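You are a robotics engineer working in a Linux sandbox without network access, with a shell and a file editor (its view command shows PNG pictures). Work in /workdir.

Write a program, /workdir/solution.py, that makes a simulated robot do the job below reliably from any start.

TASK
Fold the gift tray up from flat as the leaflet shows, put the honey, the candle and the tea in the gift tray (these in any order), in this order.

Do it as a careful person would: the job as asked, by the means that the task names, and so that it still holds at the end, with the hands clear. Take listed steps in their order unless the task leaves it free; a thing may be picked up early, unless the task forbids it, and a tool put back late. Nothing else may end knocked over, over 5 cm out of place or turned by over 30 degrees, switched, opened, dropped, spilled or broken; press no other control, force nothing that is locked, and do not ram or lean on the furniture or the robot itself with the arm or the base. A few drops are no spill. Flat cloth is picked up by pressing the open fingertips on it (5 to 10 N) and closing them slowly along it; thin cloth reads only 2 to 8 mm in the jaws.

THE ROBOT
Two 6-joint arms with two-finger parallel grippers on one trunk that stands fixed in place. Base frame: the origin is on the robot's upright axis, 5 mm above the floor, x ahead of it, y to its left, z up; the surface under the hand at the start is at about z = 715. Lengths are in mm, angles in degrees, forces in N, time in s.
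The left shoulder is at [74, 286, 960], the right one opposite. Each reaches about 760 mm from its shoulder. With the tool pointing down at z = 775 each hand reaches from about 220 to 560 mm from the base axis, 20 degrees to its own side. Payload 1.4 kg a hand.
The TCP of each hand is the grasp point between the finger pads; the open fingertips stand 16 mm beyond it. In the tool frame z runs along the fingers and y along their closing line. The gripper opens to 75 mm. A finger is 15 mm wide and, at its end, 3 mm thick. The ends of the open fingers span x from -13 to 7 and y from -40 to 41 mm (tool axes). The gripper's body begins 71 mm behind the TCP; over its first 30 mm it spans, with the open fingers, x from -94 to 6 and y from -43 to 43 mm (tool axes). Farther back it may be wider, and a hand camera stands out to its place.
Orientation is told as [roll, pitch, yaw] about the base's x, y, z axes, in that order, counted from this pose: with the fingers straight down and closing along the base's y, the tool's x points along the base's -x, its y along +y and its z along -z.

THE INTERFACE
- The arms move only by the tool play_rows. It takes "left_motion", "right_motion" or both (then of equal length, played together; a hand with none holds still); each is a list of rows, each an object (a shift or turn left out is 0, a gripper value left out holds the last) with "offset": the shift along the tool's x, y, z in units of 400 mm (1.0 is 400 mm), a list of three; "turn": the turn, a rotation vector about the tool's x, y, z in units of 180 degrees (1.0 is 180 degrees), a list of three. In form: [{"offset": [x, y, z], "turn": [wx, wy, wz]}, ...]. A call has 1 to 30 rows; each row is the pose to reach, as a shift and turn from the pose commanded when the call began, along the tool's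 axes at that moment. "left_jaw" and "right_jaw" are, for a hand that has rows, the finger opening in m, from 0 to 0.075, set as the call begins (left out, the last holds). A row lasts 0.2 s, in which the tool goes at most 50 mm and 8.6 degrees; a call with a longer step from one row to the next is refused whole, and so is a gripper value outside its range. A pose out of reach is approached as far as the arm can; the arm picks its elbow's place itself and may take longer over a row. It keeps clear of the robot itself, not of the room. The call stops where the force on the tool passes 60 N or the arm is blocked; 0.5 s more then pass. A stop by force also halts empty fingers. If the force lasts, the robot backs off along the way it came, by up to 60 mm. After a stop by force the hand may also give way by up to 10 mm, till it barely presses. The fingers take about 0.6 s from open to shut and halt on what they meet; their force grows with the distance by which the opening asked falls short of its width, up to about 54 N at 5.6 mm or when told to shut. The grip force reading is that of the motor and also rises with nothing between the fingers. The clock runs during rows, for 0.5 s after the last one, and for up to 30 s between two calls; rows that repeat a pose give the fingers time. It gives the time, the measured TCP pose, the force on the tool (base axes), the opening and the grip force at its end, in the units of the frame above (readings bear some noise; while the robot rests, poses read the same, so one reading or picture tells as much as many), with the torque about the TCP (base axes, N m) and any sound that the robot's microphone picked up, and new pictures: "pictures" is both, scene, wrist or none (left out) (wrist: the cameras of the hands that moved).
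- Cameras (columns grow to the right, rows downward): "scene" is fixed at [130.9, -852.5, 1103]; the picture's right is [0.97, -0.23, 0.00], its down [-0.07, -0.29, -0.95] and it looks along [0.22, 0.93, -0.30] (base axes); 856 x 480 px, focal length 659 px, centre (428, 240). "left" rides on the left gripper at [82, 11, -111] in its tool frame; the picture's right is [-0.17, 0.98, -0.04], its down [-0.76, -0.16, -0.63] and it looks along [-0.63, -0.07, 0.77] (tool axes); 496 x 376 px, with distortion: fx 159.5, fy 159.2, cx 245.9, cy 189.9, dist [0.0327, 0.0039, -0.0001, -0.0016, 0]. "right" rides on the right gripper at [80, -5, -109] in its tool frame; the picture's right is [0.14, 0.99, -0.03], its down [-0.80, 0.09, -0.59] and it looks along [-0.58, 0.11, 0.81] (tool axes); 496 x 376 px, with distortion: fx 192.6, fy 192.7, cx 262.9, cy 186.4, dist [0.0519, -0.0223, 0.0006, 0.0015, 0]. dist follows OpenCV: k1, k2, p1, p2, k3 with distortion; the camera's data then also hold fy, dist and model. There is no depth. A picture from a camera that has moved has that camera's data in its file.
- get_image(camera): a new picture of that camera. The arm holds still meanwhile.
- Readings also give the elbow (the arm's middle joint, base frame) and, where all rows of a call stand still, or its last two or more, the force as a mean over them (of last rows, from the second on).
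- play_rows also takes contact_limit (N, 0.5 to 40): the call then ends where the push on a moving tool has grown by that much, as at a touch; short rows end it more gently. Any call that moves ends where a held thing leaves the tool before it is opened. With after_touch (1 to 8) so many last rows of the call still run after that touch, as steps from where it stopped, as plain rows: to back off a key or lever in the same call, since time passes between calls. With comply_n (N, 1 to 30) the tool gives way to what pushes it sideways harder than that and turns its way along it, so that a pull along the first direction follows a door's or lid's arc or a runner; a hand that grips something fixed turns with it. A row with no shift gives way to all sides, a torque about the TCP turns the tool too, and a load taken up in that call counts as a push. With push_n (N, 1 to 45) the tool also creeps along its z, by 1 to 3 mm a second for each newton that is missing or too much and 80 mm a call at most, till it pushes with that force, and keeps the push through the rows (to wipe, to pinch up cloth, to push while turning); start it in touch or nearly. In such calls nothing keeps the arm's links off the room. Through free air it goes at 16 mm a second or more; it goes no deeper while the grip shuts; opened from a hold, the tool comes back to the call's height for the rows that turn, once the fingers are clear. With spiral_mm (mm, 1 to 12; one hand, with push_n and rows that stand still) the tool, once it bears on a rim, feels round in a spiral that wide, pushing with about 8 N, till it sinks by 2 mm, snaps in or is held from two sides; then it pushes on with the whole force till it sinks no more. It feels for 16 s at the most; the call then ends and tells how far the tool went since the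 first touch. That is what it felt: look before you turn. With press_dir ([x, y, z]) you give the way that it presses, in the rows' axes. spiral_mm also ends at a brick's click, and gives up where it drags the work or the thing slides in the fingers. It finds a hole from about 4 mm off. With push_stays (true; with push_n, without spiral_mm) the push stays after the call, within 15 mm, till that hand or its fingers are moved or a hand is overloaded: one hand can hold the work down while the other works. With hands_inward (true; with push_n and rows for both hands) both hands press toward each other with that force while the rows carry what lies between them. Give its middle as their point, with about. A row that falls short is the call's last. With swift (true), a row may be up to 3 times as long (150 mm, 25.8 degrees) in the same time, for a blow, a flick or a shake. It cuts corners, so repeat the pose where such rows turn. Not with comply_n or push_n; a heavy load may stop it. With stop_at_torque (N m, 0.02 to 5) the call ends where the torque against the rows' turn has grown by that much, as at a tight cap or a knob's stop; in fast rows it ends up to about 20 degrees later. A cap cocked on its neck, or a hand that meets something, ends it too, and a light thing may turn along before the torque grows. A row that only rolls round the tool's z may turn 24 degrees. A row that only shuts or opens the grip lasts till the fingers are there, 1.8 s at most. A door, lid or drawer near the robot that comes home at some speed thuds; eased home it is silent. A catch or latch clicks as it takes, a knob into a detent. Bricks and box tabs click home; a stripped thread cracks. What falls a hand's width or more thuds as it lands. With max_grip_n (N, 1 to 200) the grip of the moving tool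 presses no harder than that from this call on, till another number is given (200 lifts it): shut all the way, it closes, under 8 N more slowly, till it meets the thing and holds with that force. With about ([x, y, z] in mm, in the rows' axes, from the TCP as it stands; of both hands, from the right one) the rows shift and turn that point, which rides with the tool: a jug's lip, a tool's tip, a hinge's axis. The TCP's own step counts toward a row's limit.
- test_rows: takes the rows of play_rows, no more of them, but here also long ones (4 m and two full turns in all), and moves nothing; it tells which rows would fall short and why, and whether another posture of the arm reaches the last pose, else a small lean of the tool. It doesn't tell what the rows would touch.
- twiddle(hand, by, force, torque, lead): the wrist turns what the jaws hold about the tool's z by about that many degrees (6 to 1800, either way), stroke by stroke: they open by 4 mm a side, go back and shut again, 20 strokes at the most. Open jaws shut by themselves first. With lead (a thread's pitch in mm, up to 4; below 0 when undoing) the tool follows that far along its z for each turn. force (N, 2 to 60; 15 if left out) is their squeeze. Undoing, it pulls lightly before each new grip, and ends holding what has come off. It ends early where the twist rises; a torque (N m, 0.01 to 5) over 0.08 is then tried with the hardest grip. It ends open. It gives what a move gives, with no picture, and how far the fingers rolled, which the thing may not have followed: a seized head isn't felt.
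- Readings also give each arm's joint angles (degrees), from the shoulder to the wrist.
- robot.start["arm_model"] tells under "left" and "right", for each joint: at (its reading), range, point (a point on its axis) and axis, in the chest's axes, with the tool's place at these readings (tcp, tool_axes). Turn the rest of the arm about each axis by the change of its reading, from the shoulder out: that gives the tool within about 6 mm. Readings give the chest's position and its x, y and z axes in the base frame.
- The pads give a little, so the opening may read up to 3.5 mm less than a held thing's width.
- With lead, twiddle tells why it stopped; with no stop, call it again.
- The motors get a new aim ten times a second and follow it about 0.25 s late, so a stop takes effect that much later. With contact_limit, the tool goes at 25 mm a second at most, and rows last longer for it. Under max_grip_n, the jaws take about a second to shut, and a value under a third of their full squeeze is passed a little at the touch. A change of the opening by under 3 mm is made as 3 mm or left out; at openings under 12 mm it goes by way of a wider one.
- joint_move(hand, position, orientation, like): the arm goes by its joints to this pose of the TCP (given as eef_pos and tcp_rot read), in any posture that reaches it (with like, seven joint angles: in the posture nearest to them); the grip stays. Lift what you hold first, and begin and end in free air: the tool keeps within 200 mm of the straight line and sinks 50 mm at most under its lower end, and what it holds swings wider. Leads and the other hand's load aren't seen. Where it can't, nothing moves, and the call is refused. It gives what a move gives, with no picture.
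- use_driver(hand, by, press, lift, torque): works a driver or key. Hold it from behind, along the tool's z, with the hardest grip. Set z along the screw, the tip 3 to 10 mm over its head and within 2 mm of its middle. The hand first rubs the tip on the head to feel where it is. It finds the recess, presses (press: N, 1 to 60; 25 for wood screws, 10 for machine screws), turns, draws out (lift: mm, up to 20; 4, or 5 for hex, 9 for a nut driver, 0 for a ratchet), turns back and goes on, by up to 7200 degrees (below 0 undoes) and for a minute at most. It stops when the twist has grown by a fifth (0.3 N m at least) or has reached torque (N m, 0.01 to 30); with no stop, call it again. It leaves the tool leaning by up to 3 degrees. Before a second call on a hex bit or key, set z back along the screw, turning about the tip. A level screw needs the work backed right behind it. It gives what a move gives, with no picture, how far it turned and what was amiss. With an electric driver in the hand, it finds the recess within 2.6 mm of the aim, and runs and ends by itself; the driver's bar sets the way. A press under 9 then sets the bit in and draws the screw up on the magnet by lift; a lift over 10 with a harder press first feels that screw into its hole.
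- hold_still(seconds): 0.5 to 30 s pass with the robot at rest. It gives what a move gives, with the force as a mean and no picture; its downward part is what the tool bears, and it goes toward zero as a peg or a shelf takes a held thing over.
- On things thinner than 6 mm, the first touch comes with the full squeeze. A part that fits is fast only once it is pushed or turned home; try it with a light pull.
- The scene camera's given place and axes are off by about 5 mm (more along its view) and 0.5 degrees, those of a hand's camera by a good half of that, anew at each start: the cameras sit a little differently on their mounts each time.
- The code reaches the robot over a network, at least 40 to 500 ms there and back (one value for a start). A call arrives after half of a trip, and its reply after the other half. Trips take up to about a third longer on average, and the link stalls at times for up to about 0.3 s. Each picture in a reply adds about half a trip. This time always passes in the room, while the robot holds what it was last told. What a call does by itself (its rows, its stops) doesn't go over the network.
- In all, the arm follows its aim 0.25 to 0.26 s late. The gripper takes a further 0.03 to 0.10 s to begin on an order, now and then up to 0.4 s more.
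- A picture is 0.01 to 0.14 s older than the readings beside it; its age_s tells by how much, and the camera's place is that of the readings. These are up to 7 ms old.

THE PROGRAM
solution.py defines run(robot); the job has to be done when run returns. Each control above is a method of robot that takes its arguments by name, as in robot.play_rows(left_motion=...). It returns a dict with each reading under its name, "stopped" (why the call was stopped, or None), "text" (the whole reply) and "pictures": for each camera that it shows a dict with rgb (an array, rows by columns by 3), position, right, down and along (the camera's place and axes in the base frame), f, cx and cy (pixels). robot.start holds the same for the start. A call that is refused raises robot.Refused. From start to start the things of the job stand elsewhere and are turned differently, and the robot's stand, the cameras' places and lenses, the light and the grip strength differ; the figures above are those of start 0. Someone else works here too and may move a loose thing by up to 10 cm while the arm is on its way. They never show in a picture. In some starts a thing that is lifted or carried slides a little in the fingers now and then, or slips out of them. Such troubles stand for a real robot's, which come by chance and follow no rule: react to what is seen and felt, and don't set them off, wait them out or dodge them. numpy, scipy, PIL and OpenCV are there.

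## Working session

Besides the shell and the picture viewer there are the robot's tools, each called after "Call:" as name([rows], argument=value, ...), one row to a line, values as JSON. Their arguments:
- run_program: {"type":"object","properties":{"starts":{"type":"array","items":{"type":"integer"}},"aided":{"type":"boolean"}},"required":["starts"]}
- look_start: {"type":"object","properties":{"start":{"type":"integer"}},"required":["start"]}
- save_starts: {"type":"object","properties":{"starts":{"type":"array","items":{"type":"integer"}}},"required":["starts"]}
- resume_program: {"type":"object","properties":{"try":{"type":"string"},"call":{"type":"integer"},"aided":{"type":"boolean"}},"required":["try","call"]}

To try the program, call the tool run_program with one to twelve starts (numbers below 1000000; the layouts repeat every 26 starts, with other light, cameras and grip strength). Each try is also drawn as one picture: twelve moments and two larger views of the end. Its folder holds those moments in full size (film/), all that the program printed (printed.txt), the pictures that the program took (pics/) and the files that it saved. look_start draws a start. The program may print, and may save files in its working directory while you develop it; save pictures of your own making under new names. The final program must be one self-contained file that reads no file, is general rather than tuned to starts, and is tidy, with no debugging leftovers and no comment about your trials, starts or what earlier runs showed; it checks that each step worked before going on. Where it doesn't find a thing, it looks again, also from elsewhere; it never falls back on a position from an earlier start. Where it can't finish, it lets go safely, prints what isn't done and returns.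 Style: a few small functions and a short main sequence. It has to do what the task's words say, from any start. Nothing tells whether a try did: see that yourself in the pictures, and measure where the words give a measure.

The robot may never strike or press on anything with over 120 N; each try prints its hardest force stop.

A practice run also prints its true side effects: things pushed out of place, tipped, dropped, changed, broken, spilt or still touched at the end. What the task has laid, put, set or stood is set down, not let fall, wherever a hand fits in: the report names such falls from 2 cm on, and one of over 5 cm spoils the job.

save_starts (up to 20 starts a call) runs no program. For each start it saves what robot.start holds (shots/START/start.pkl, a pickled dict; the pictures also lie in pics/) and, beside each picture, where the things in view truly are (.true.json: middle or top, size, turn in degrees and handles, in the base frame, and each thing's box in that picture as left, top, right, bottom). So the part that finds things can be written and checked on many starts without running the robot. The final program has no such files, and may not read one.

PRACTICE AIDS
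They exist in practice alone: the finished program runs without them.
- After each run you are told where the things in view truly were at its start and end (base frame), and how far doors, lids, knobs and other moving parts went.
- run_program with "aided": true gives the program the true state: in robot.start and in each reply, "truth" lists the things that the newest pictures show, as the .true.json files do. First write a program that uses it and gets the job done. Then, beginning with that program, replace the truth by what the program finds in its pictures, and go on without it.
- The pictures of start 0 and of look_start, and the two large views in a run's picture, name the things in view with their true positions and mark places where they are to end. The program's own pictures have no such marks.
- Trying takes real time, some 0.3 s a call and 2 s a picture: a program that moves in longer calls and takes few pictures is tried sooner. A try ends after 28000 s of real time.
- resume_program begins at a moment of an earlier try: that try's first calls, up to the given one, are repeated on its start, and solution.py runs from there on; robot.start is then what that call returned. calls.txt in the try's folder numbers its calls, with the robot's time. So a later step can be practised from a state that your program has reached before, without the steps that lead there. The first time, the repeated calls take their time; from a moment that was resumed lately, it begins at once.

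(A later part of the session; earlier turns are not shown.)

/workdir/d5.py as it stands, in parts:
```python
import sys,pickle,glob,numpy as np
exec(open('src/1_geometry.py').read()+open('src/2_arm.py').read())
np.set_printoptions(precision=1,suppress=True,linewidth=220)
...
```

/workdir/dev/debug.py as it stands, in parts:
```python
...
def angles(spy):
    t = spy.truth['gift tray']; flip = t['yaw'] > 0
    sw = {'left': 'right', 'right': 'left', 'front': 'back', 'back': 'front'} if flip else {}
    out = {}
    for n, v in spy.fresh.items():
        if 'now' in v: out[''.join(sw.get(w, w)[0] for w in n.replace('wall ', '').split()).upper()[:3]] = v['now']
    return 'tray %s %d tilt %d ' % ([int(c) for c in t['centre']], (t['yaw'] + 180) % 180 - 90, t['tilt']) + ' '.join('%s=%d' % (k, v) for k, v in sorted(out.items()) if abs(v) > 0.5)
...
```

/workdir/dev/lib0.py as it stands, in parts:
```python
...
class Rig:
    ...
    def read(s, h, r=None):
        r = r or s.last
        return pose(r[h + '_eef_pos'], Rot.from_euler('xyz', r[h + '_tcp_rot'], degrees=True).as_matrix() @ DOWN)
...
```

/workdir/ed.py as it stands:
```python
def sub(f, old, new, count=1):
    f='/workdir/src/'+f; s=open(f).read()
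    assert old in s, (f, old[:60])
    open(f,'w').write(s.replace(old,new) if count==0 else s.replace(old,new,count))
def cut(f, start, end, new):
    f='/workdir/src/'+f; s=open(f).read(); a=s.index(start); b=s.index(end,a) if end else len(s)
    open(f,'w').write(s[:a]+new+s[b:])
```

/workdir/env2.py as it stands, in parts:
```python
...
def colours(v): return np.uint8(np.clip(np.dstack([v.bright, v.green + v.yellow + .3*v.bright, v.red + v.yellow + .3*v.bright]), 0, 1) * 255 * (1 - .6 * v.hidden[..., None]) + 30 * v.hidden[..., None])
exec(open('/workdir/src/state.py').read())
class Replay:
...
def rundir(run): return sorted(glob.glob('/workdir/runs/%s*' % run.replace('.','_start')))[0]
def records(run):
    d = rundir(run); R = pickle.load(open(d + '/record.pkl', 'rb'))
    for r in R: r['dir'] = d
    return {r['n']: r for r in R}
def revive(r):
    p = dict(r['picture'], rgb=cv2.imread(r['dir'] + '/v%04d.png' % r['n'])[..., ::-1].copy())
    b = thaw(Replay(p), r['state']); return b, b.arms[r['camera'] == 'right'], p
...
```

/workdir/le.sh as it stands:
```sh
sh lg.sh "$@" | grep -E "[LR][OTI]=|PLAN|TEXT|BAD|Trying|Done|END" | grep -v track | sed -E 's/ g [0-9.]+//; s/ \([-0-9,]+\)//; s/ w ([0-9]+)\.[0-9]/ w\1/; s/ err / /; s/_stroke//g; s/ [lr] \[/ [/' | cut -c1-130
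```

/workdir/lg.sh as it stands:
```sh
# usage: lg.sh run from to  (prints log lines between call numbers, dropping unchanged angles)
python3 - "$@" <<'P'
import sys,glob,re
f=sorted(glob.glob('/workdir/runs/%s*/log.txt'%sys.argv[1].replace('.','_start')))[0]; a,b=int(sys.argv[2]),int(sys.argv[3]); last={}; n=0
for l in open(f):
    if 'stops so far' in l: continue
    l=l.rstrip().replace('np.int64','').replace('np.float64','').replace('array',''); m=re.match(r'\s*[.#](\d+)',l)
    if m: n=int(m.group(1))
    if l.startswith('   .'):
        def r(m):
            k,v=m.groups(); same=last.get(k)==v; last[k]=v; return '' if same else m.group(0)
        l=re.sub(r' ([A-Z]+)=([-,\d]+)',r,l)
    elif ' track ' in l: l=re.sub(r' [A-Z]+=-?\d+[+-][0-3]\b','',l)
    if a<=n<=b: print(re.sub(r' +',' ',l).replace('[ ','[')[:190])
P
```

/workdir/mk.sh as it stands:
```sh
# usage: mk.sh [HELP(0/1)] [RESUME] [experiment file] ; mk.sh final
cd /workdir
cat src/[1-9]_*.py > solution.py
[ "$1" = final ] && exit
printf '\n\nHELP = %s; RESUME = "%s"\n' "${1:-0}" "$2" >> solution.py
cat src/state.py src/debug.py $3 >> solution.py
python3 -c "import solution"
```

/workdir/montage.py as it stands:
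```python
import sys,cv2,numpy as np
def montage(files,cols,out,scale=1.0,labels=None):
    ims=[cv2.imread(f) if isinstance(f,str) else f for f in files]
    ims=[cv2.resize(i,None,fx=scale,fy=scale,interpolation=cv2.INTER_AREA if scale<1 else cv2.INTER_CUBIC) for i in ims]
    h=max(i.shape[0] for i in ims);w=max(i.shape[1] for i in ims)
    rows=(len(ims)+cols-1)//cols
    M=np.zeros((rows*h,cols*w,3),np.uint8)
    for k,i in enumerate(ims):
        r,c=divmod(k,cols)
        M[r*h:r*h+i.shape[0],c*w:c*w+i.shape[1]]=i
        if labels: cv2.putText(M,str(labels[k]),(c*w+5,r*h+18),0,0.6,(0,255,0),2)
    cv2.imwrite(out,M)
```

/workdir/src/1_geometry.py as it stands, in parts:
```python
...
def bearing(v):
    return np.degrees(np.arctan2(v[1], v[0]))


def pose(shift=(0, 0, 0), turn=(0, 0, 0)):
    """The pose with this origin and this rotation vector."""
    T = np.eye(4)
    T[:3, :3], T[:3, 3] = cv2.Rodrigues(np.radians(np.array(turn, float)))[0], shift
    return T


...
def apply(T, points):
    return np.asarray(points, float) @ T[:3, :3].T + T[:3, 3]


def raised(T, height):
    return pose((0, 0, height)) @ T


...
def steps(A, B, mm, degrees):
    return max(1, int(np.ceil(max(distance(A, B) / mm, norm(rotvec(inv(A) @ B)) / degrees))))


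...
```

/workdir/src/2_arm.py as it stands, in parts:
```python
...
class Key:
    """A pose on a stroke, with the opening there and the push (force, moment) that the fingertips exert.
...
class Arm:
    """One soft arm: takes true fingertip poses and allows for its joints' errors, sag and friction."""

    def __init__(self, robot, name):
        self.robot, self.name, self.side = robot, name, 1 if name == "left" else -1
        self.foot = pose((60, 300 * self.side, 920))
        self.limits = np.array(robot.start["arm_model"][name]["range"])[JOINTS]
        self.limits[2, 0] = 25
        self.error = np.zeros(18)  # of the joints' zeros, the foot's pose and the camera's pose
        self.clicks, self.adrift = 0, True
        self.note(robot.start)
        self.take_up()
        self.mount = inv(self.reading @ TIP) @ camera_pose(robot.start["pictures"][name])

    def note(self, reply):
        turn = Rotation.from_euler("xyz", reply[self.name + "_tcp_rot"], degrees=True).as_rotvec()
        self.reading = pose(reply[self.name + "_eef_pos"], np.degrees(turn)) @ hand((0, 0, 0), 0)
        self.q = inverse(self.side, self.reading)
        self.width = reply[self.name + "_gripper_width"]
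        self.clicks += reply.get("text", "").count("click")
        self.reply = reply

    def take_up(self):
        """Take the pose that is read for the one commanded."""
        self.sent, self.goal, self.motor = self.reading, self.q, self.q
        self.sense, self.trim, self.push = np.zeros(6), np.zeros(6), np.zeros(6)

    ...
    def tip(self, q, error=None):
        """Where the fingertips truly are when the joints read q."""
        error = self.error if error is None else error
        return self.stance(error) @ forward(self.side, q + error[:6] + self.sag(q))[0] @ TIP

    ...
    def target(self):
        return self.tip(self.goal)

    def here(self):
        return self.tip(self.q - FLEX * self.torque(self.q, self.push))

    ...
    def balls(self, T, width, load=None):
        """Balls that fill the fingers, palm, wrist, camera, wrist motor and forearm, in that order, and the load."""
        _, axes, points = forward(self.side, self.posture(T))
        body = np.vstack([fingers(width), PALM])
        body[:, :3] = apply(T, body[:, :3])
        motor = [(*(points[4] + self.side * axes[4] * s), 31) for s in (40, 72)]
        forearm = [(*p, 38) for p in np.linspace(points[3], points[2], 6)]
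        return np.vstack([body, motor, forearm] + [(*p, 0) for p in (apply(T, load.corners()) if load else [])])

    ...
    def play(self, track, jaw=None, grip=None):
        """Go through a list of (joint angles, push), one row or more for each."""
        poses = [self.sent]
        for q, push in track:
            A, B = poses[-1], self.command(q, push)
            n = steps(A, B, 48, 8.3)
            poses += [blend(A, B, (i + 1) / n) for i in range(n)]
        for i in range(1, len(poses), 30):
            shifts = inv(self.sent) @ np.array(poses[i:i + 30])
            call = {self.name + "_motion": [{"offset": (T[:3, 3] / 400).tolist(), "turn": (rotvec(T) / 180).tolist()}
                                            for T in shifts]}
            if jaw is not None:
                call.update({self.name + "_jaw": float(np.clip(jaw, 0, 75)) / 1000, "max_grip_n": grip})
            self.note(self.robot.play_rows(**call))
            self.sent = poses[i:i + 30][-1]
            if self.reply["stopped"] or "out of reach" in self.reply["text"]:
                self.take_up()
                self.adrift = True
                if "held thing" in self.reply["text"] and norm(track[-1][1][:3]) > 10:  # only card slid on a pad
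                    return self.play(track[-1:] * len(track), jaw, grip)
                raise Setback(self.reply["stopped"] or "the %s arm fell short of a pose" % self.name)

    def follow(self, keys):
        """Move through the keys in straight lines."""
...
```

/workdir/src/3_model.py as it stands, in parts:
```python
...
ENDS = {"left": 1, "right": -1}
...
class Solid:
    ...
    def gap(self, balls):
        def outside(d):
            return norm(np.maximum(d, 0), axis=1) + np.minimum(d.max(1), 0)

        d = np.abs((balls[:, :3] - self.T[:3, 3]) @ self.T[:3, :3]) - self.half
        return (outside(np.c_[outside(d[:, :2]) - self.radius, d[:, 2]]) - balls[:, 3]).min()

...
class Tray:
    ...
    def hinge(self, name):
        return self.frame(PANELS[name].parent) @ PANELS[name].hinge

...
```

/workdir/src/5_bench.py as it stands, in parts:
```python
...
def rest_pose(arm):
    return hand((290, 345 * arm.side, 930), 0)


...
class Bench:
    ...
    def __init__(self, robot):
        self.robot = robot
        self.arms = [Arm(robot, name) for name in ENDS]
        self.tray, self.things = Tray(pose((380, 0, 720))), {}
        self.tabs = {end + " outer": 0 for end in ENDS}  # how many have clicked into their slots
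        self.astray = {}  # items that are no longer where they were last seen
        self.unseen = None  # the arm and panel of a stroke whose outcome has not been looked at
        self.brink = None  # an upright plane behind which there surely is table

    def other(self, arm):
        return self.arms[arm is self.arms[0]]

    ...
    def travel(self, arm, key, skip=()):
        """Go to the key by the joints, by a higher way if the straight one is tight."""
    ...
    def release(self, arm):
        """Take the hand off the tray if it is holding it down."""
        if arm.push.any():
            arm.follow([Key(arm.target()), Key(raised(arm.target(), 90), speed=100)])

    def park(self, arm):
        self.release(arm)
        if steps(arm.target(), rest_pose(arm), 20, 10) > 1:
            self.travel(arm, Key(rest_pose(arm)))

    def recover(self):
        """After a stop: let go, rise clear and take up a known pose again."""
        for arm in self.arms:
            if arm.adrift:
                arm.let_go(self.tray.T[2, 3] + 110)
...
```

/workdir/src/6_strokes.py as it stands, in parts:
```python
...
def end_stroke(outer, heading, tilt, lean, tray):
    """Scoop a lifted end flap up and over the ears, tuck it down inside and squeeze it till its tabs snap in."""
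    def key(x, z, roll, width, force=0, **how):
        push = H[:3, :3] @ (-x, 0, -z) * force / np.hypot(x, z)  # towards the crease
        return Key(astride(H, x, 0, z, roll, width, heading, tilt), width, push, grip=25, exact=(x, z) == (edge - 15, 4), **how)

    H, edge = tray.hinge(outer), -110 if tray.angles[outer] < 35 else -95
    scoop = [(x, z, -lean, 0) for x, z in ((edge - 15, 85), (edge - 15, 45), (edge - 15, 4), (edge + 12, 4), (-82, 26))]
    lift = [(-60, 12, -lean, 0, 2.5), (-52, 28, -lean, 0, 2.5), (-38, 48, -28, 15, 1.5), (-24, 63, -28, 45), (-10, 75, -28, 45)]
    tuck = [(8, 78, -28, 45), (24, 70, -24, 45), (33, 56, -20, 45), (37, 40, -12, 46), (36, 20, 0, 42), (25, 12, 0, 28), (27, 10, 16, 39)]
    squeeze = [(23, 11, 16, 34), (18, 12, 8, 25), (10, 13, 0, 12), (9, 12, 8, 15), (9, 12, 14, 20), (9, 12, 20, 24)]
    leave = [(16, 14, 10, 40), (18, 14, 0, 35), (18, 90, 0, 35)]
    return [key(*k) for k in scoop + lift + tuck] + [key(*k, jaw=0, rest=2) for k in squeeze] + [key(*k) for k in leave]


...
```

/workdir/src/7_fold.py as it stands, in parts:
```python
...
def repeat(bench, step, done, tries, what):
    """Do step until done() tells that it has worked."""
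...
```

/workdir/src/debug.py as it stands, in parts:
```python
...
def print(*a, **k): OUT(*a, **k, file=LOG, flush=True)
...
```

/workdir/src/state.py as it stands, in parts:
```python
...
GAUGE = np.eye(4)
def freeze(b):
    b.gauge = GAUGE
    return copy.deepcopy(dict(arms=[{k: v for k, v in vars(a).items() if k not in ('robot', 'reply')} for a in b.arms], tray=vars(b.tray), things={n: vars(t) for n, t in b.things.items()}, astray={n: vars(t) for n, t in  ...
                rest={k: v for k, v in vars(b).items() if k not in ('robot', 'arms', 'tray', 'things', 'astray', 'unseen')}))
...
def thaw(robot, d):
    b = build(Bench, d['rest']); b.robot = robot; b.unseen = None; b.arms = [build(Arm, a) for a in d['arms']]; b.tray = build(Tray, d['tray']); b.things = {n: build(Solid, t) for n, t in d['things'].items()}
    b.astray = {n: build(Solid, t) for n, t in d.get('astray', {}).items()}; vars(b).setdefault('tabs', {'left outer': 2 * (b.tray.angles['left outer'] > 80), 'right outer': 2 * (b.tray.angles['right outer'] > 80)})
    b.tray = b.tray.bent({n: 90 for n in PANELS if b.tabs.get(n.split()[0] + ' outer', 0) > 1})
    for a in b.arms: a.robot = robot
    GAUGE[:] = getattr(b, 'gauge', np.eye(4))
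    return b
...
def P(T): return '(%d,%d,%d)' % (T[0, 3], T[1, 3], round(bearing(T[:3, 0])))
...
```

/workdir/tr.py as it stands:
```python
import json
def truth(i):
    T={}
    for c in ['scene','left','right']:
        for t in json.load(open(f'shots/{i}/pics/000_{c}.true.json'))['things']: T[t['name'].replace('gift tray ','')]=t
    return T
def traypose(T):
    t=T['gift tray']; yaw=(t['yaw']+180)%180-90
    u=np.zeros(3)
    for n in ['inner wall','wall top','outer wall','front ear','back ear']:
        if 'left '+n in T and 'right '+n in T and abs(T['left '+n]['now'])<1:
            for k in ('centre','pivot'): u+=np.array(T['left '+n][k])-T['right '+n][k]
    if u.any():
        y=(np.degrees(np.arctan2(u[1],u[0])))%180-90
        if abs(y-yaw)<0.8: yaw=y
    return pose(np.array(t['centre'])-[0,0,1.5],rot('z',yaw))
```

```bash
cd /workdir && cat > e3.py <<'P'
exec(open('env2.py').read())
d=rundir('064.2'); D={x['n']:x for x in pickle.load(open(d+'/data.pkl','rb'))}; R=records('064.2'); b,arm,p=revive(R[266])
T=R[266]['truth']
print({k:(np.round(v['centre']),np.round(v['size']),round(v['yaw'])) for k,v in T.items() if 'centre' in v and 'size' in v and not any(w in k for w in ('wall','ear'))})
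print({k:(P(t.T),t.T[2,3],t.half) for k,t in b.things.items()})
o=b.other(arm); OB=o.balls(o.here(),0)
for n in (267,268):
    Tn=arm.tip(D[n]['q']); B=arm.balls(Tn,0); print(n,D[n]['q'],D[n]['J'],Tn[:3,3])
    for k,t in b.things.items():
        g=[t.gap(x[None]) for x in B]; print('  ',k,np.argmin(g),min(g))
    G=cdist(B[:,:3],OB[:,:3])-B[:,3:]-OB[:,3]; print('  other',np.unravel_index(G.argmin(),G.shape),G.min()); print(B[38:].round())
P
python3 e3.py; ls runs/064_start2/film | head -20; grep -rh "leant" runs/*/log.txt | sed -E 's/#[0-9]+//' | sort | uniq -c
```

```text
{'gift tray': (array([384., -11., 728.]), array([206., 133.,   3.]), -91), 'honey': (array([445., 285., 755.]), array([49., 49., 57.]), 118), 'candle': (array([ 506., -313.,  760.]), array([48., 48., 68.]), -24), 'tea': (array([ 322., -303.,  766.]), array([59., 43., 79.]), -93), 'leaflet': (array([624.,  22., 846.]), array([420., 178., 239.]), -85)}
{'leaflet': ('(636,35,6)', np.float64(846.0596253502242), array([ 10., 215., 150.])), 'tea': ('(330,-297,89)', np.float64(771.6682912724004), array([29. , 20.1, 39.9])), 'candle': ('(512,-301,2)', np.float64(764.5825882884267), array([ 0. ,  0. , 32.8])), 'honey': ('(435,292,4)', np.float64(761.62450391802), array([ 0. ,  0. , 29.9]))}
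267 [13.5 56.5 59.6 70.  79.9 88.4] [13.5, 56.5, 0.0, 59.7, 69.8, 79.9, 88.4] [485.4 132.7 811. ]
   leaflet 44 49.274031916503375
   tea 42 361.0864338781518
   candle 42 353.6873995110324
   honey 28 101.03054750416163
  other (np.int64(42), np.int64(44)) 128.93613625957101
[[ 517.  194.  930.   31.]
 [ 521.  198.  958.   31.]
 [ 525.  202.  985.   31.]
 [ 491.  102.  935.   10.]
 [ 482.   61.  957.   22.]
 [ 564.  194.  967.   31.]
 [ 595.  187.  963.   31.]
 [ 536.  200. 1047.   38.]
 [ 488.  210. 1058.   38.]
 [ 440.  220. 1070.   38.]
 [ 392.  230. 1082.   38.]
 [ 344.  240. 1093.   38.]
 [ 296.  250. 1105.   38.]]
268 [13.6 61.9 65.6 58.  79.9 88.8] [13.5, 62.0, 0.0, 65.4, 58.0, 79.9, 88.8] [486.1 132.2 742.4]
   leaflet 44 11.15566553566456
   tea 42 340.32010689442814
   candle 42 329.9022845647124
   honey 28 51.39834138109596
  other (np.int64(42), np.int64(44)) 121.6480113845382
[[ 516.  194.  862.   31.]
 [ 520.  198.  889.   31.]
 [ 524.  202.  917.   31.]
 [ 490.  102.  867.   10.]
 [ 481.   61.  888.   22.]
 [ 561.  193.  899.   31.]
 [ 592.  187.  895.   31.]
 [ 532.  200.  978.   38.]
 [ 487.  209.  999.   38.]
 [ 442.  219. 1020.   38.]
 [ 397.  228. 1042.   38.]
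 [ 353.  238. 1063.   38.]
 [ 308.  247. 1084.   38.]]
00_0s.png
01_35s.png
02_97s.png
03_139s.png
04_207s.png
05_334s.png
06_467s.png
07_719s.png
08_841s.png
09_990s.png
10_1220s.png
11_1364s.png
      1  TEXT the left forearm leant on something, up to 10 N
      1  TEXT the left forearm leant on something, up to 7 N
```

```bash
cd /workdir && grep -r "leant" runs/*/log.txt; grep -n "def find_leaflet" -A28 src/4_vision.py; cat > e4.py <<'P'
exec(open('env2.py').read())
for d in sorted(glob.glob('runs/0[456]*')):
    fs=sorted(glob.glob(d+'/s*.pkl'))
    if not fs: continue
    try:
        s,n,T=pickle.load(open(fs[0],'rb')); b=thaw(None,s); t=T['leaflet']; L=b.things['leaflet']
    except Exception as e: continue
    c=apply(GAUGE,t['centre']); print(d[5:],apply(inv(L.T),c),'yaw %.1f'%(bearing(L.T[:3,1])-90-(t['yaw']+90)),'lean %.1f'%np.degrees(np.arccos(L.T[2,2])),np.round(t['size']),GAUGE[:3,3])
P
python3 e4.py | awk '!s[$2 $3 $4]++'
```

```text
runs/042_start2/log.txt:#227 TEXT the left forearm leant on something, up to 7 N
runs/064_start2/log.txt:#268 TEXT the left forearm leant on something, up to 10 N
164:def find_leaflet(views, tray):
165-    """The leaflet as a slab that leans back from its foot, the bright edge behind the tray."""
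166-    card = [(Solid(tray.T, (120, 215, 0), 35).corners(), 1)]
167-    paper = mean_map(views, lambda view: view.bright + view.red * (1 - view.draw(card)), [tray.T[2, 3]])
168-    found = []
169-    for angle in range(-60, 61, 2):
170-        F = pose(tray.T[:3, 3], (0, 0, angle))
171-        P = apply(F, np.stack(np.mgrid[90:330:CELL, -550:550:CELL, 0:1], -1)[:, :, 0])
172-        turned = cv2.remap(np.float32(paper), np.float32(P[..., 1::-1] - GRID[0, 0, ::-1]) / CELL, None, cv2.INTER_LINEAR)
173-        strip, side = cv2.blur(turned, (420 // CELL, 3)), cv2.blur(turned, (5, 9))
174-        ends = np.roll(side, 39, 1) + np.roll(side, -39, 1) - np.roll(side, 46, 1) - np.roll(side, -46, 1)
175-        score = (np.roll(strip, -2, 0) - np.roll(strip, 2, 0) + 0.2 * np.roll(ends, -5, 0))[4:-6, 50:-50]
176-        found.append((score.max(), angle, *P[4:-6, 50:-50].reshape(-1, 3)[score.argmax()]))
177-    _, angle, *foot = max(found)
178-    return Solid(pose(foot, (0, 0, angle)) @ pose(turn=(0, 36.7, 0)) @ pose((10, 0, 150)), (10, 215, 150))
179-
180-
181-def item_evidence(view, others, tray):
182-    """Items stand out from the table and the card; where other things show, the picture tells nothing."""
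183-    bodies = [thing.corners() for thing in others]
184-    walls = [panel.corners() for panel in tray.solids()]
185-    heart = apply(tray.T, Solid(np.eye(4), (30, 30, 3)).corners())
186-    return Evidence(view, np.max([view.yellow, view.green, view.bright], 0), bodies + walls, bodies + walls + [heart])
187-
188-
189-def item_miss(evidence, item, scale):
190-    """All of the colour has to lie on the item and all of its top has to show it; its sides may be labelled or dark."""
191-    P = item.corners()
192-    whole, top = (evidence.miss([(points, 1)], scale) for points in (P, P[P[:, 2] > P[:, 2].max() - 5]))
042_start0 [-16.8   0.2  -6. ] yaw -1.0 lean 36.7 [420. 178. 239.] [-0.9  3.5  5.5]
042_start1 [-13.5  -9.9  -3.5] yaw 3.0 lean 36.7 [420. 178. 239.] [ 5.  10.9  5.2]
042_start2 [-14.7  -3.6  -4.5] yaw 1.0 lean 36.7 [420. 178. 239.] [-0.9  7.8  4.2]
042_start3 [-14.9   2.   -4.6] yaw 1.0 lean 36.7 [420. 178. 239.] [-8.6  1.6  0.4]
062_start0 [-16.8  -4.8  -6. ] yaw -1.0 lean 36.7 [420. 178. 239.] [-1.2  3.8  4.7]
062_start4 [-15.7   0.3  -5.2] yaw -1.0 lean 36.7 [420. 178. 239.] [-3.4 -5.2  2.1]
```

```bash
cd /workdir && cat > /tmp/p1.py <<'P'
import sys; sys.path.insert(0,'/workdir')
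from ed import *
sub('4_vision.py','pose((10, 0, 150)), (10, 215, 150))','pose((1, 0, 146)), (10, 218, 152))')
sub('2_arm.py','motor = [(*(points[4] + self.side * axes[4] * s), 31) for s in (40, 72)]','motor = [(*(points[4] + self.side * axes[4] * s), r) for s, r in ((40, 31), (72, 36))]')
sub('2_arm.py','''    def __init__(self, robot, name):
        self.robot, self.name, self.side = robot, name, 1 if name == "left" else -1
''','''    def __init__(self, robot, name, pair):
        self.robot, self.name, self.pair = robot, name, pair
        self.side = 1 if name == "left" else -1
''')
sub('2_arm.py','''        self.clicks += reply.get("text", "").count("click")
''','')
sub('2_arm.py','''            self.sent = poses[i:i + 30][-1]
            if self.reply["stopped"] or "out of reach" in self.reply["text"]:
                self.take_up()
                self.adrift = True
''','''            self.sent = poses[i:i + 30][-1]
            self.clicks += self.reply["text"].count("click")
            if self.reply["stopped"] or "out of reach" in self.reply["text"]:
                for arm in self.pair:  # a stop halts both arms
                    arm.note(self.reply)
                    arm.take_up()
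                    arm.adrift = True
''')
sub('5_bench.py','''        self.robot = robot
        self.arms = [Arm(robot, name) for name in ENDS]
''','''        self.robot, self.arms = robot, []
        self.arms += [Arm(robot, name, self.arms) for name in ENDS]
''')
sub('5_bench.py','''        """Take the hand off the tray if it is holding it down."""
        if arm.push.any():
            arm.follow([Key(arm.target()), Key(raised(arm.target(), 90), speed=100)])

    def park(self, arm):
        self.release(arm)
        if steps(arm.target(), rest_pose(arm), 20, 10) > 1:
            self.travel(arm, Key(rest_pose(arm)))
''','''        """Take the hand off the tray if it is holding it down."""
        if arm.push.any():
            self.send_home(self.other(arm))
            arm.follow([Key(arm.target()), Key(raised(arm.target(), 90), speed=100)])

    def send_home(self, arm):
        if steps(arm.target(), rest_pose(arm), 20, 10) > 1:
            self.travel(arm, Key(rest_pose(arm)))

    def park(self, arm):
        self.release(arm)
        self.send_home(arm)
''')
sub('state.py',"not in ('robot', 'reply')","not in ('robot', 'reply', 'pair')")
sub('state.py',"for a in b.arms: a.robot = robot","for a in b.arms: a.robot = robot; a.pair = b.arms")
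sub('6_strokes.py','''exact=(x, z) == (edge - 15, 4), **how)''','''exact=(x, z) == (edge, 4), **how)''')
sub('6_strokes.py','''    H, edge = tray.hinge(outer), -110 if tray.angles[outer] < 35 else -95
    scoop = [(x, z, -lean, 0) for x, z in ((edge - 15, 85), (edge - 15, 45), (edge - 15, 4), (edge + 12, 4), (-82, 26))]
''','''    H, edge = tray.hinge(outer), -125 if tray.angles[outer] < 35 else -110
    scoop = [(edge, 85, -12, 0), (edge, 45, -12, 0), (edge, 4, -12, 0), (edge + 20, 5, -20, 0), (-82, 26, -lean, 0)]
''')
P
python3 /tmp/p1.py; grep -n "Arm(" *.py | grep -v solution | head; sh le.sh 064.0 400 900 | head -150
```

```text
c4.py:8:    arms=[Arm(Fake(s),n) for n in ('left','right')]
 .405 [-3 145 37] [-3 -3 -7] F [1 1 -3] w15 LO=53
 .406 [-4 146 37] [-3 2 -9] F [0 1 -3] w44 LBE=86 LO=68
 .407 [-2 134 43] [-2 5 -8] F [-1 1 -2] w44 LFE=88 LBE=88 LO=82
 .408 [-1 126 48] [-1 6 -7] F [0 1 -3] w44 LFE=89 LBE=89 LO=86
 .409 [-2 120 46] [-2 10 -4] F [-4 4 4] w44 LFE=90 LBE=90 LO=90 LT=68
 .410 [0 118 47] [0 21 2] F [-4 9 10] w44 LFE=91 LBE=91 LT=87
 .411 [3 116 50] [3 26 11] F [-6 10 12] w44 LFE=95 LBE=94 LT=93
 .412 [11 110 53] [11 22 30] F [-6 8 18] w40 LT=96
 .413 [15 105 51] [15 13 36] F [-4 5 22] w27 LFE=93 LBE=92 LT=98
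 .414 [20 106 57] [20 11 38] F [-4 4 16] w38 LBE=91 LT=99 LI=7
 .415 [22 100 55] [22 4 36] F [0 -1 11] w16 LFE=90 LBE=89 LO=89 LT=98
 .416 [23 97 53] [23 -1 36] F [1 1 12] w0 LFE=89 LO=85 LT=96 LI=5
 .417 [24 97 53] [24 -2 36] F [-2 1 13] w0 LT=97 LI=3
 .418 [26 95 52] [26 -7 35] F [-5 2 14] w0 LO=86 LI=4
 .419 [26 96 52] [27 -8 34] F [-5 2 12] w0 LT=96
 .421 [25 111 55] [25 4 35] F [0 -1 11] w39 LFE=90 LBE=90 LO=90 LT=99 LI=6
 .423 [6 108 90] [6 5 -3] F [1 1 -2] w34 LFE=87 LBE=86 LO=65 LT=65 LI=4
 .424 [-1 84 128] [-1 2 -2] F [-7 3 0] w0 LO=51 LT=58 LI=3
#425 t911 PLAN 1.0 l grip ['front wall', 0, -90, 0]
#443 t952 PLAN 0.8 r hold [] + -0.0 l end ['left outer', 90, -10, 28]
Trying again to close the left end: there is no room for the hands
#443 t952 PLAN 1.0 r grip ['front wall', 0, 90, 0]
#459 t1018 PLAN 0.3 r hold [] + 0.4 l end ['left outer', 90, -20, 42]
 .468 [31 -54 8] [31 1 4] F [-6 1 43] w0 FW=92 LFE=88 RFE=82 RBE=79 RO=1
Trying again to close the left end: the tray has moved
#477 t1061 PLAN 1.0 l grip ['front wall', 0, -90, 0]
#492 t1121 PLAN 0.8 r hold [] + 0.0 l end ['left outer', 90, -10, 28]
 .515 [0 146 39] [0 -3 -4] F [0 0 -1] w15 LO=55
 .516 [0 146 40] [0 3 -6] F [0 1 -2] w44 LFE=88 LBE=85 LO=69
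 .517 [0 133 44] [0 5 -6] F [1 2 -2] w44 LFE=89 LBE=88 LO=84
 .518 [1 125 48] [1 5 -6] F [0 2 -3] w44 LBE=89 LO=88 LT=57
 .519 [1 119 47] [1 10 -2] F [-4 8 6] w44 LFE=95 LBE=92 LO=90 LT=64
 .520 [1 118 49] [1 21 5] F [-3 10 11] w44 LFE=100 LBE=93 LT=70
 .521 [1 117 52] [1 28 14] F [-5 10 13] w44 BW=83 LFE=102 LBE=94 LO=91 LT=75
 .522 [2 115 55] [2 26 33] F [-5 9 20] w40 LFE=101 LO=90 LT=81
 .523 [2 109 53] [2 17 38] F [-3 5 24] w27 BW=84 LFE=98 LT=85 LI=4
 .524 [3 112 59] [3 17 41] F [-5 4 20] w37 BW=85 LFE=97 LT=90
 .525 [4 106 55] [4 10 37] F [0 -1 12] w7 LFE=89 LBE=88 LO=85 LT=93 LI=3
 .526 [4 108 53] [4 10 37] F [0 0 17] w0 LFE=88 LBE=87 LO=78 LT=96 LI=2
 .527 [4 105 52] [4 6 37] F [-1 2 17] w0 LBE=90 LO=80 LI=1
 .528 [4 97 52] [4 -4 37] F [-5 1 19] w0 LFE=90 LBE=104 LO=90 LT=91
 .529 [4 108 52] [4 4 35] F [-5 1 17] w0 LFE=88 LBE=87 LO=78 LT=97
 .530 [4 121 49] [4 16 30] F [-1 4 10] w0 LFE=87 LBE=85 LO=60 LT=103
 .531 [4 161 39] [4 54 19] F [3 7 6] w38 LBE=79 LO=27 LT=115 LI=3
 .532 [4 164 25] [4 61 8] F [3 7 4] w34 LO=15 LT=122 LI=2
 .533 [4 107 91] [4 4 -2] F [1 1 -2] w35 LBE=82 LO=42 LT=67
 .534 [-2 83 128] [-2 0 -2] F [-4 2 0] w0 LI=3
#535 t1195 PLAN 0.6 r hold [] + 0.4 l end ['left outer', 90, -10, 28]
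 .548 [-2 146 38] [-2 -2 -5] F [1 1 -2] w15 LO=44
 .549 [-3 146 39] [-3 3 -7] F [-1 1 -2] w45 LBE=84 LO=59 LT=68
 .550 [-2 130 45] [-2 3 -5] F [0 2 -1] w44 LFE=88 LBE=87 LO=73
 .551 [-2 124 48] [-2 4 -6] F [0 1 -2] w44 LO=76
 .552 [-2 111 47] [-2 2 -3] F [-3 3 3] w44 LFE=89 LBE=89 LO=88 LT=71
 .553 [-2 100 43] [-2 4 0] F [-4 4 3] w44 LFE=90 LBE=90 LO=90 LT=91 LI=5
 .554 [0 92 41] [0 3 3] F [-4 4 5] w44 LT=95 LI=11
 .555 [2 86 29] [2 -2 7] F [-4 2 6] w41 LBE=89 LT=98 LI=31
 .556 [4 90 19] [4 -3 5] F [0 -1 6] w27 LFE=89 LT=99 LI=50
 .557 [4 89 16] [4 -6 -2] F [-3 2 0] w39 LI=51
 .558 [6 97 18] [6 0 0] F [3 -2 0] w25 LFE=90 LBE=90 LT=75 LI=92
 .559 [6 99 19] [6 1 3] F [1 0 2] w11 LT=70 LI=109
 .560 [6 98 20] [6 -1 4] F [3 -2 1] w8 LFE=89 LT=60 LI=119
 .561 [8 98 18] [8 -4 3] F [-2 5 3] w10 LFE=90 LT=69 LI=110
#562 TEXT heard: click, click
 .562 [7 100 18] [7 -4 1] F [-4 6 2] w13 LT=80 LI=99
 .563 [7 101 18] [7 -4 0] F [-2 6 2] w16 LT=93 LI=86
 .564 [2 109 17] [2 2 -3] F [3 -3 -2] w40 LFE=89 LBE=89 LO=89
#568 t1249 PLAN 1.0 l hold [] + 1.0 r nudge ['right outer', 0, -90, 10, 8]
 .589 [-3 -165 66] [-3 2 -9] F [3 -1 -1] w0 RO=10 RT=58 RI=13
 .590 [-1 -168 99] [-1 1 -1] F [0 1 -2] w0 RT=27
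#592 t1295 PLAN 1.0 l grip ['front wall', 0, -90, 0]
#610 t1360 PLAN 1.0 l hold [] + 0.4 r end ['right outer', -90, -10, 42]
 .628 [-3 -188 28] [-3 -2 -1] F [1 -2 -1] w0 RO=4 RT=38 RI=3
 .629 [-1 -163 13] [-1 1 1] F [-1 -3 2] w0 RO=7 RT=50 RI=7
 .630 [-1 -159 23] [-1 -3 -5] F [0 -2 -2] w0 RO=16 RT=46 RI=5
 .631 [-2 -156 37] [-2 -7 -6] F [1 -3 -2] w14 RFE=85 RBE=83 RO=34 RT=44 RI=3
 .632 [-3 -156 41] [-3 -12 -5] F [1 -3 1] w44 RFE=86 RBE=85 RO=49 RT=45
 .633 [-4 -137 49] [-3 -9 -1] F [-2 -4 4] w44 RFE=88 RBE=87 RO=69 RT=41
 .634 [-4 -128 51] [-4 -8 -2] F [-3 -3 1] w44 RBE=88 RO=79 RT=35 RI=2
 .635 [-4 -115 51] [-4 -6 1] F [-1 -4 3] w44 RFE=90 RBE=90 RO=90 RT=40
 .636 [-4 -111 50] [-4 -15 6] F [-2 -8 7] w44 RT=63 RI=4
 .637 [-5 -110 49] [-5 -21 11] F [-1 -9 8] w44 RT=92
 .638 [-5 -109 51] [-5 -20 29] F [0 -8 14] w40 RT=99
 .639 [-4 -104 49] [-4 -11 35] F [4 -2 20] w27 RT=100 RI=6
 .640 [-5 -107 56] [-5 -12 38] F [0 -5 15] w38 RI=7
 .641 [-4 -99 53] [-4 -3 35] F [3 3 10] w17 RFE=89 RBE=89 RT=99 RI=6
 .642 [-3 -95 51] [-3 2 35] F [3 3 12] w0 RO=87 RT=98 RI=3
 .643 [-4 -95 51] [-4 5 36] F [2 0 13] w0 RI=2
 .644 [-5 -95 51] [-5 7 35] F [0 -3 15] w0 RT=99
 .645 [-5 -95 51] [-5 9 34] F [0 0 15] w0 RI=3
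 .646 [-5 -95 51] [-5 10 33] F [-1 -1 12] w0 RT=98 RI=4
 .647 [-5 -110 54] [-5 -4 34] F [3 2 12] w39 RFE=90 RBE=90 RO=90 RT=99 RI=5
 .649 [-2 -107 93] [-2 -4 0] F [1 0 -1] w35 RFE=88 RBE=87 RO=66 RT=64 RI=1
 .650 [-1 -82 129] [-1 0 -1] F [1 0 -1] w0 RFE=86 RBE=86 RT=58
#651 t1427 PLAN 1.0 l hold [] + 0.3 r end ['right outer', -90, -10, 42]
 .652 [-2 -215 85] [-2 -1 -3] F [3 0 -2] w0 RO=51
 .664 [1 -144 40] [2 4 -3] F [0 -1 -2] w15 RFE=87 RO=55
 .665 [-1 -146 42] [-1 -2 -4] F [0 0 -2] w45 RFE=88 RBE=87 RO=67
 .666 [-2 -131 48] [-2 -3 -2] F [-1 -3 0] w44 RBE=88 RO=78
 .667 [-3 -123 51] [-3 -4 -3] F [-2 -3 1] w44 RFE=89 RO=82
 .668 [-2 -113 48] [-2 -4 -1] F [-2 -3 1] w44 RFE=90 RBE=90 RO=90 RT=65
 .669 [-3 -100 45] [-3 -4 1] F [-3 -4 3] w44 RT=88 RI=4
 .670 [-3 -87 41] [-3 2 3] F [-2 -3 2] w45 RT=95 RI=6
 .671 [-3 -87 32] [-3 1 10] F [-2 -3 5] w41 RT=100 RI=21
#672 TEXT stopped in row 2 (right hand): the held thing left the tool; the commanded pose is now the measured one
 .672 [-3 -95 25] [0 0 0] F [0 0 1] w26 RT=99 RI=47
Trying again to close the right end: stopped in row 2 (right hand): the held thing left the tool; the commanded pose is now the me
#673 TEXT stopped (right hand): the held thing left the tool; the commanded pose is now the measured one
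 .674 [-3 -95 25] [0 0 0] F [1 1 2] w42 RFE=89 RBE=89 RO=88 RT=98 RI=38
 .676 [-4 -95 110] [-1 0 0] F [1 0 -2] w42 RBE=86 RO=51 RT=58 RI=23
#683 t1485 PLAN 1.0 l grip ['front wall', 0, -90, 0]
#699 t1536 PLAN 0.1 l hold [] + 0.2 r end ['right outer', -90, 0, 42]
Trying again to close the right end: the left hand is held up above the place where it is to press
#715 t1565 PLAN 1.0 l grip ['front wall', 0, -90, 0]
#729 t1613 PLAN 0.4 l hold [] + 1.0 r end ['right outer', -90, 0, 28]
 .750 [-1 -145 40] [-1 3 -2] F [0 -1 -1] w15 RFE=87 RO=55
 .751 [-2 -145 42] [-2 -1 -3] F [0 0 -1] w45 RFE=88 RBE=87 RO=67
 .752 [-3 -130 47] [-3 -2 -2] F [-4 -3 0] w44 RBE=88 RO=78
 .754 [-2 -108 50] [-2 1 2] F [-3 -3 2] w45 RFE=89 RO=82 RT=62
 .755 [-2 -94 46] [-2 2 3] F [-3 -2 2] w45 RBE=89 RO=89 RT=70 RI=24
 .756 [-1 -86 41] [-1 3 4] F [-3 -2 1] w45 RO=88 RT=78 RI=27
 .757 [-1 -86 26] [-1 2 5] F [-3 -3 2] w42 RO=90 RT=94 RI=33
 .758 [1 -94 21] [1 -2 7] F [1 0 5] w28 RFE=90 RBE=90 RT=99 RI=48
 .759 [0 -96 15] [0 -1 -2] F [-4 -5 1] w39 RI=53
 .760 [0 -105 18] [0 -9 1] F [2 0 0] w19 RT=68 RI=109
 .761 [1 -103 19] [1 -5 4] F [3 0 0] w11 RT=59 RI=119
 .762 [2 -102 19] [2 -3 4] F [4 3 1] w8 RI=120
 .763 [4 -103 18] [4 -1 3] F [-3 -7 2] w10 RT=69 RI=110
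#764 TEXT heard: click, click
 .764 [5 -104 19] [5 0 3] F [-3 -8 1] w13 RT=80 RI=100
 .765 [6 -104 22] [6 1 4] F [-5 -9 2] w16 RT=91 RI=89
 .766 [2 -106 20] [2 1 1] F [3 2 -2] w40 RFE=89 RBE=89 RO=89 RT=89
Done: the tray is folded and the honey, the candle and the tea stand in it.
END calls 839 time 1824.6 cpu 446
```

```bash
cd /workdir && cat > /tmp/p1.py <<'P'
import sys; sys.path.insert(0,'/workdir')
from ed import *
sub('6_strokes.py','-125 if tray.angles[outer] < 35 else -110','-122 if tray.angles[outer] < 35 else -105')
sub('6_strokes.py','(edge + 20, 5, -20, 0)','(-102, 5, -20, 0)')
P
python3 /tmp/p1.py; cat > exp.py <<'P'

def experiment(b):
    for end in ENDS:
        outer = end + " outer"
        repeat(b, partial(close_end, b, outer), lambda: b.tabs[outer] >= 2, 3, "close the %s end" % end)
P
sh mk.sh 1 057_start1/s320 exp.py
```

```text
(no output)
```

Call:
resume_program(try="057_start1", call=320, aided=true)

```text
start 1: the program ran to its end; ended at 993 s after 141 calls; force stops 0; side effects: gift is still touched; picture: runs/065_start1/film.png
truly, at the start (base frame, mm): gift tray middle [331.0, 6.0, 728.0], turned -126.0 degrees; honey middle [536.0, 274.0, 757.0], turned 123.0 degrees; gift tray inside top [334.0, 3.0, 729.0], turned -126.0 degrees; candle middle [203.0, -351.0, 762.0], turned 82.0 degrees; tea middle [441.0, -353.0, 762.0], turned 138.0 degrees; gift tray right back ear middle [328.0, -153.0, 728.0], turned to 0.0 degrees (shut 90.0, open 0.0); gift tray front wall middle [256.0, 61.0, 728.0], turned to 0.0 degrees (shut 90.0, open 0.0); gift tray right front ear middle [180.0, -44.0, 728.0], turned to 0.0 degrees (shut 90.0, open 0.0); gift tray right outer wall middle [254.0, -99.0, 728.0], turned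 to 0.0 degrees (shut 90.0, open 0.0); gift tray left front ear middle [333.0, 164.0, 728.0], turned to 0.0 degrees (shut 90.0, open 0.0); gift tray left outer wall middle [408.0, 110.0, 728.0], turned to 0.0 degrees (shut 90.0, open 0.0); gift tray back wall middle [406.0, -50.0, 728.0], turned to 0.0 degrees (shut 90.0, open 0.0); gift tray right wall top middle [236.0, -123.0, 728.0], turned to 0.0 degrees (shut 90.0, open 0.0); gift tray right inner wall middle [219.0, -147.0, 728.0], turned to 0.0 degrees (shut 90.0, open 0.0); gift tray left wall top middle [425.0, 134.0, 728.0], turned to 0.0 degrees (shut 90.0, open 0.0); gift tray left back ear middle [481.0, 56.0, 728.0], turned to 0.0 degrees (shut 90.0, open 0.0)
truly, at the end (base frame, mm): gift tray middle [378.0, -3.0, 728.0], turned -95.0 degrees; honey middle [536.0, 274.0, 757.0], turned 123.0 degrees; gift tray inside top [382.0, -3.0, 729.0], turned -95.0 degrees; candle middle [203.0, -351.0, 762.0], turned 82.0 degrees; tea middle [441.0, -353.0, 762.0], turned 138.0 degrees; gift tray left inner wall middle [387.0, 93.0, 755.0], turned to 94.6 degrees (shut 90.0, open 0.0); gift tray left outer wall middle [387.0, 100.0, 754.0], turned to 89.5 degrees (shut 90.0, open 0.0); gift tray left front ear middle [350.0, 100.0, 753.0], turned to 89.6 degrees (shut 90.0, open 0.0); gift tray left wall top middle [387.0, 97.0, 781.0], turned to 84.6 degrees (shut 90.0, open 0.0); gift tray right wall top middle [370.0, -103.0, 781.0], turned to 85.4 degrees (shut 90.0, open 0.0); gift tray front wall middle [312.0, 3.0, 754.0], turned to 89.4 degrees (shut 90.0, open 0.0); gift tray back wall middle [445.0, -9.0, 754.0], turned to 89.4 degrees (shut 90.0, open 0.0); gift tray right inner wall middle [370.0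, -99.0, 755.0], turned to 93.8 degrees (shut 90.0, open 0.0); gift tray right outer wall middle [369.0, -106.0, 754.0], turned to 89.5 degrees (shut 90.0, open 0.0); gift tray right front ear middle [332.0, -99.0, 753.0], turned to 89.6 degrees (shut 90.0, open 0.0); gift tray right back ear middle [407.0, -106.0, 753.0], turned to 89.6 degrees (shut 90.0, open 0.0)
truly, parts that move: gift tray right back ear turns from 90 (shut) to 0 (open) degrees: 0 at the start, 0 to 90 on the way, 89.6 at the end; gift tray front wall turns from 90 (shut) to 0 (open) degrees: 0 at the start, 0 to 89.4 on the way, 89.4 at the end; gift tray right front ear turns from 90 (shut) to 0 (open) degrees: 0 at the start, 0 to 90 on the way, 89.6 at the end; gift tray right outer wall turns from 90 (shut) to 0 (open) degrees: 0 at the start, 0 to 90.5 on the way, 89.5 at the end; gift tray left front ear turns from 90 (shut) to 0 (open) degrees: 0 at the start, 0 to 90 on the way, 89.6 at the end; gift tray left outer wall turns from 90 (shut) to 0 (open) degrees: 0 at the start, 0 to 90.5 on the way, 89.5 at the end; gift tray back wall turns from 90 (shut) to 0 (open) degrees: 0 at the start, 0 to 89.4 on the way, 89.4 at the end; gift tray right wall top turns from 90 (shut) to 0 (open) degrees: 0 at the start, 0 to 99.9 on the way, 85.4 at the end
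END calls 461 time 992.6 cpu 13
```

```bash
cd /workdir && sh le.sh 065 0 900
```

```text
#320 t725 PLAN 1.0 r hold [] + 1.0 l nudge ['left outer', 0, 90, 0, 8]
 .342 [0 162 60] [0 -5 -14] F [3 0 0] w0 LO=6 LT=72 LI=11
 .343 [1 168 100] [1 -1 1] F [0 0 -2] w0 LT=37 LI=1
#345 t777 PLAN 0.6 r hold [] + 0.9 l end ['left outer', 90, 10, 42]
 .365 [2 189 25] [2 3 -3] F [-3 0 2] w0 LO=3 LT=44 LI=3
 .366 [-3 165 12] [-3 1 -2] F [1 3 2] w0 LO=5 LT=57 LI=5
 .367 [-2 162 23] [-2 6 -7] F [4 5 -2] w0 LO=15 LT=54 LI=3
 .368 [-3 155 41] [-3 7 -5] F [0 3 -1] w14 LFE=84 LO=42 LT=48
 .369 [-2 156 49] [-2 8 -6] F [-1 3 -1] w44 LFE=86 LO=55 LT=46
 .370 [-1 141 64] [-1 8 -3] F [-1 2 -2] w44 LFE=87 LBE=84 LO=63 LT=48
 .371 [1 121 68] [1 5 -2] F [-1 2 -1] w44 LFE=88 LBE=87 LO=77
 .372 [0 102 63] [0 2 0] F [-4 2 1] w44 LFE=89 LBE=90 LO=90 LT=50 LI=4
 .373 [1 94 53] [1 2 2] F [-4 3 2] w44 BW=83 LFE=90 LT=70 LI=8
 .374 [-1 87 42] [-1 -2 5] F [-3 2 2] w44 BW=84 LT=89 LI=10
 .375 [-1 87 32] [-1 -1 10] F [-3 2 5] w42 BW=86 LT=99 LI=22
 .376 [0 96 23] [0 4 8] F [-1 1 5] w27 LI=49
 .377 [0 98 19] [0 3 2] F [-4 5 1] w38 LT=98 LI=53
 .378 [1 105 22] [1 9 4] F [3 -2 2] w23 LT=70 LI=101
 .379 [1 106 23] [1 8 7] F [2 1 1] w11 LT=68 LI=111
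 .380 [2 104 22] [2 5 7] F [4 -1 1] w8 LFE=89 LBE=89 LT=64 LI=115
 .381 [4 106 21] [4 4 6] F [-1 5 4] w10 LFE=90 LBE=90 LT=73 LI=107
#382 TEXT heard: click, click
 .382 [6 107 22] [6 3 5] F [-1 6 2] w13 LT=82 LI=98
 .383 [6 108 23] [6 3 4] F [-3 7 4] w16 LT=85 LI=95
 .384 [-1 109 17] [-1 3 -2] F [4 -3 -2] w39 BW=89 LFE=89 LBE=89 LO=89 LT=84
#388 t854 PLAN 1.0 l hold [] + 1.0 r nudge ['right outer', 0, -90, 0, 8]
 .412 [3 -163 61] [3 3 -13] F [3 -1 0] w0 RO=6 RT=69 RI=12
 .413 [0 -173 98] [0 -4 0] F [1 1 -2] w0 RT=35
#415 t911 PLAN 0.3 l hold [] + 0.8 r end ['right outer', -90, 0, 42]
 .427 [-4 65 2] [-4 3 -2] F [5 -5 33] w0 LI=94
 .438 [0 -190 25] [0 -4 -3] F [-1 1 1] w0 RO=1 RT=43 RI=2
 .439 [-3 -164 13] [-3 -1 -1] F [0 -3 1] w0 RO=6 RT=52 RI=4
 .440 [-4 -159 23] [-4 -4 -7] F [2 -3 -2] w0 RO=17 RT=50 RI=3
 .441 [-4 -150 42] [-4 -2 -4] F [0 -1 -3] w14 RBE=85 RO=44 RT=43 RI=2
 .442 [-3 -151 51] [-3 -4 -3] F [1 -2 -1] w44 RFE=86 RBE=87 RO=55 RT=45
 .443 [-1 -136 64] [-1 -3 -2] F [0 -1 -2] w44 RFE=87 RO=62 RT=49 RI=3
 .444 [-1 -117 67] [-1 -1 -2] F [-4 -3 1] w44 RFE=88 RBE=88 RO=74 RT=50
 .445 [-2 -98 64] [-2 2 2] F [-2 -2 2] w44 RFE=89 RBE=89 RO=87 RT=51 RI=4
 .446 [-1 -89 53] [-1 2 3] F [-3 -3 3] w44 RFE=90 RBE=90 RO=90 RT=68 RI=7
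 .447 [-1 -83 41] [-1 6 4] F [-3 -2 3] w44 RT=90 RI=9
 .448 [-1 -83 29] [0 5 7] F [-3 -2 4] w42 RT=99 RI=22
 .449 [0 -92 18] [0 1 5] F [-1 0 5] w28 RI=50
 .450 [1 -93 14] [1 2 -3] F [-1 -2 1] w39 RI=53
 .451 [1 -104 17] [1 -7 0] F [1 -1 0] w17 RT=75 RI=104
 .452 [1 -100 17] [1 -3 1] F [1 -1 -1] w11 RT=74 RI=106
 .453 [2 -100 16] [2 -1 2] F [2 1 1] w8 RFE=89 RBE=89 RT=67 RI=112
 .454 [2 -101 16] [2 1 2] F [-4 -6 2] w10 RFE=90 RBE=90 RT=76 RI=103
#455 TEXT heard: click, click
 .455 [4 -102 17] [4 2 1] F [-4 -8 2] w14 RT=84 RI=95
 .456 [4 -103 19] [4 2 1] F [-3 -8 2] w17 RT=86 RI=94
 .457 [2 -108 19] [2 -1 0] F [3 2 -1] w40 FW=89 RFE=89 RBE=89 RO=89 RT=85 RI=93
END calls 461 time 992.6 cpu 13
```

```bash
cd /workdir && sh mk.sh 0 && (timeout 570 python3 c9.py 'range(0,26,2)' > /tmp/c9a.txt 2>&1 & timeout 570 python3 c9.py 'range(1,26,2)' > /tmp/c9b.txt 2>&1; wait); cat /tmp/c9a.txt /tmp/c9b.txt | cut -c1-260
```

```text
0 (276,-35,5) g>(381,-15,0)  g>(381,-15,11)  g>(381,-15,0)  g>(381,-15,11)  g>(381,-15,0)  g>(351,65,0)  51s
2 (343,-14,-1) g>(388,-14,-1)  10s
4 (386,106,-13) g>(386,66,-1)  g>(386,26,-1)  g>(386,26,10)  25s
6 (446,70,0) g>(416,50,0)  g>(401,30,0)  g>(401,70,0)  roe:0.1 25s
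8 (349,48,15) g>(364,68,3)  g>(379,68,15)  g>(364,88,9)  g>(364,68,3)  g>(349,68,-14)  63s
10 (332,169,28) g>(377,129,-1)  g>(377,49,-1)  g>(377,49,-13)  g>(377,49,-1)  g>(377,9,-7)  roe:0.3 22s
12 (411,-2,23) g>(381,58,0)  rfee:0.3 g>(426,18,17)  94s
14 (387,-151,-4) loe:0.1 23s
16 (337,-103,5) g>(382,-23,0)  10s
18 (455,-126,-32) g>(455,-126,-14)  g>(440,-86,-20)  g>(470,-86,-2)  g>(470,-26,-8)  27s
20 (374,-103,-9) g>(389,-23,2)  roe:0.4 9s
22 (429,-24,45) g>(384,-4,-2)  8s
24 (474,-68,5) fww:0.3 g>(429,-48,0)  g>(414,-48,0)  14s
1 (331,6,-36) g>(376,6,0)  9s
3 (402,82,0) g>(402,82,-12)  rfee:0.3 g>(342,62,-12)  49s
5 (424,81,-8) g>(394,41,-2)  roe:0.4 9s
7 (457,69,5) g>(412,89,5)  g>(457,9,-18)  roe:0.4 87s
9 (353,17,-8) g>(383,17,-2)  g>(353,57,-2)  28s
11 (396,-99,-6) g>(381,-19,0)  g>(381,21,0)  12s
13 (333,-120,-14) g>(378,-60,-2)  loe:0.1 23s
15 (394,14,-36) g>(379,34,0)  fwc:0.4 g>(379,34,11)  g>(379,34,-24)  roe:0.4 103s
17 (377,188,36) g>(377,148,12)  g>(377,128,6)  g>(362,128,18)  g>(392,128,0)  g>(362,188,-11)  roe:0.0 91s
19 (295,69,35) g>(340,69,0)  g>(340,109,11)  lfee:0.3 g>(385,129,17)  roe:-0.9 81s
21 (351,-26,50) fww:0.3 g>(381,-6,2)  g>(381,34,2)  g>(381,-6,2)  16s
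23 (418,-181,40) g>(388,-41,-1) 0.5 g>(358,-1,-7)  g>(388,-1,-1)  31s
25 (416,-82,-6) g>(386,-42,0)  loe:0.4 8s
```

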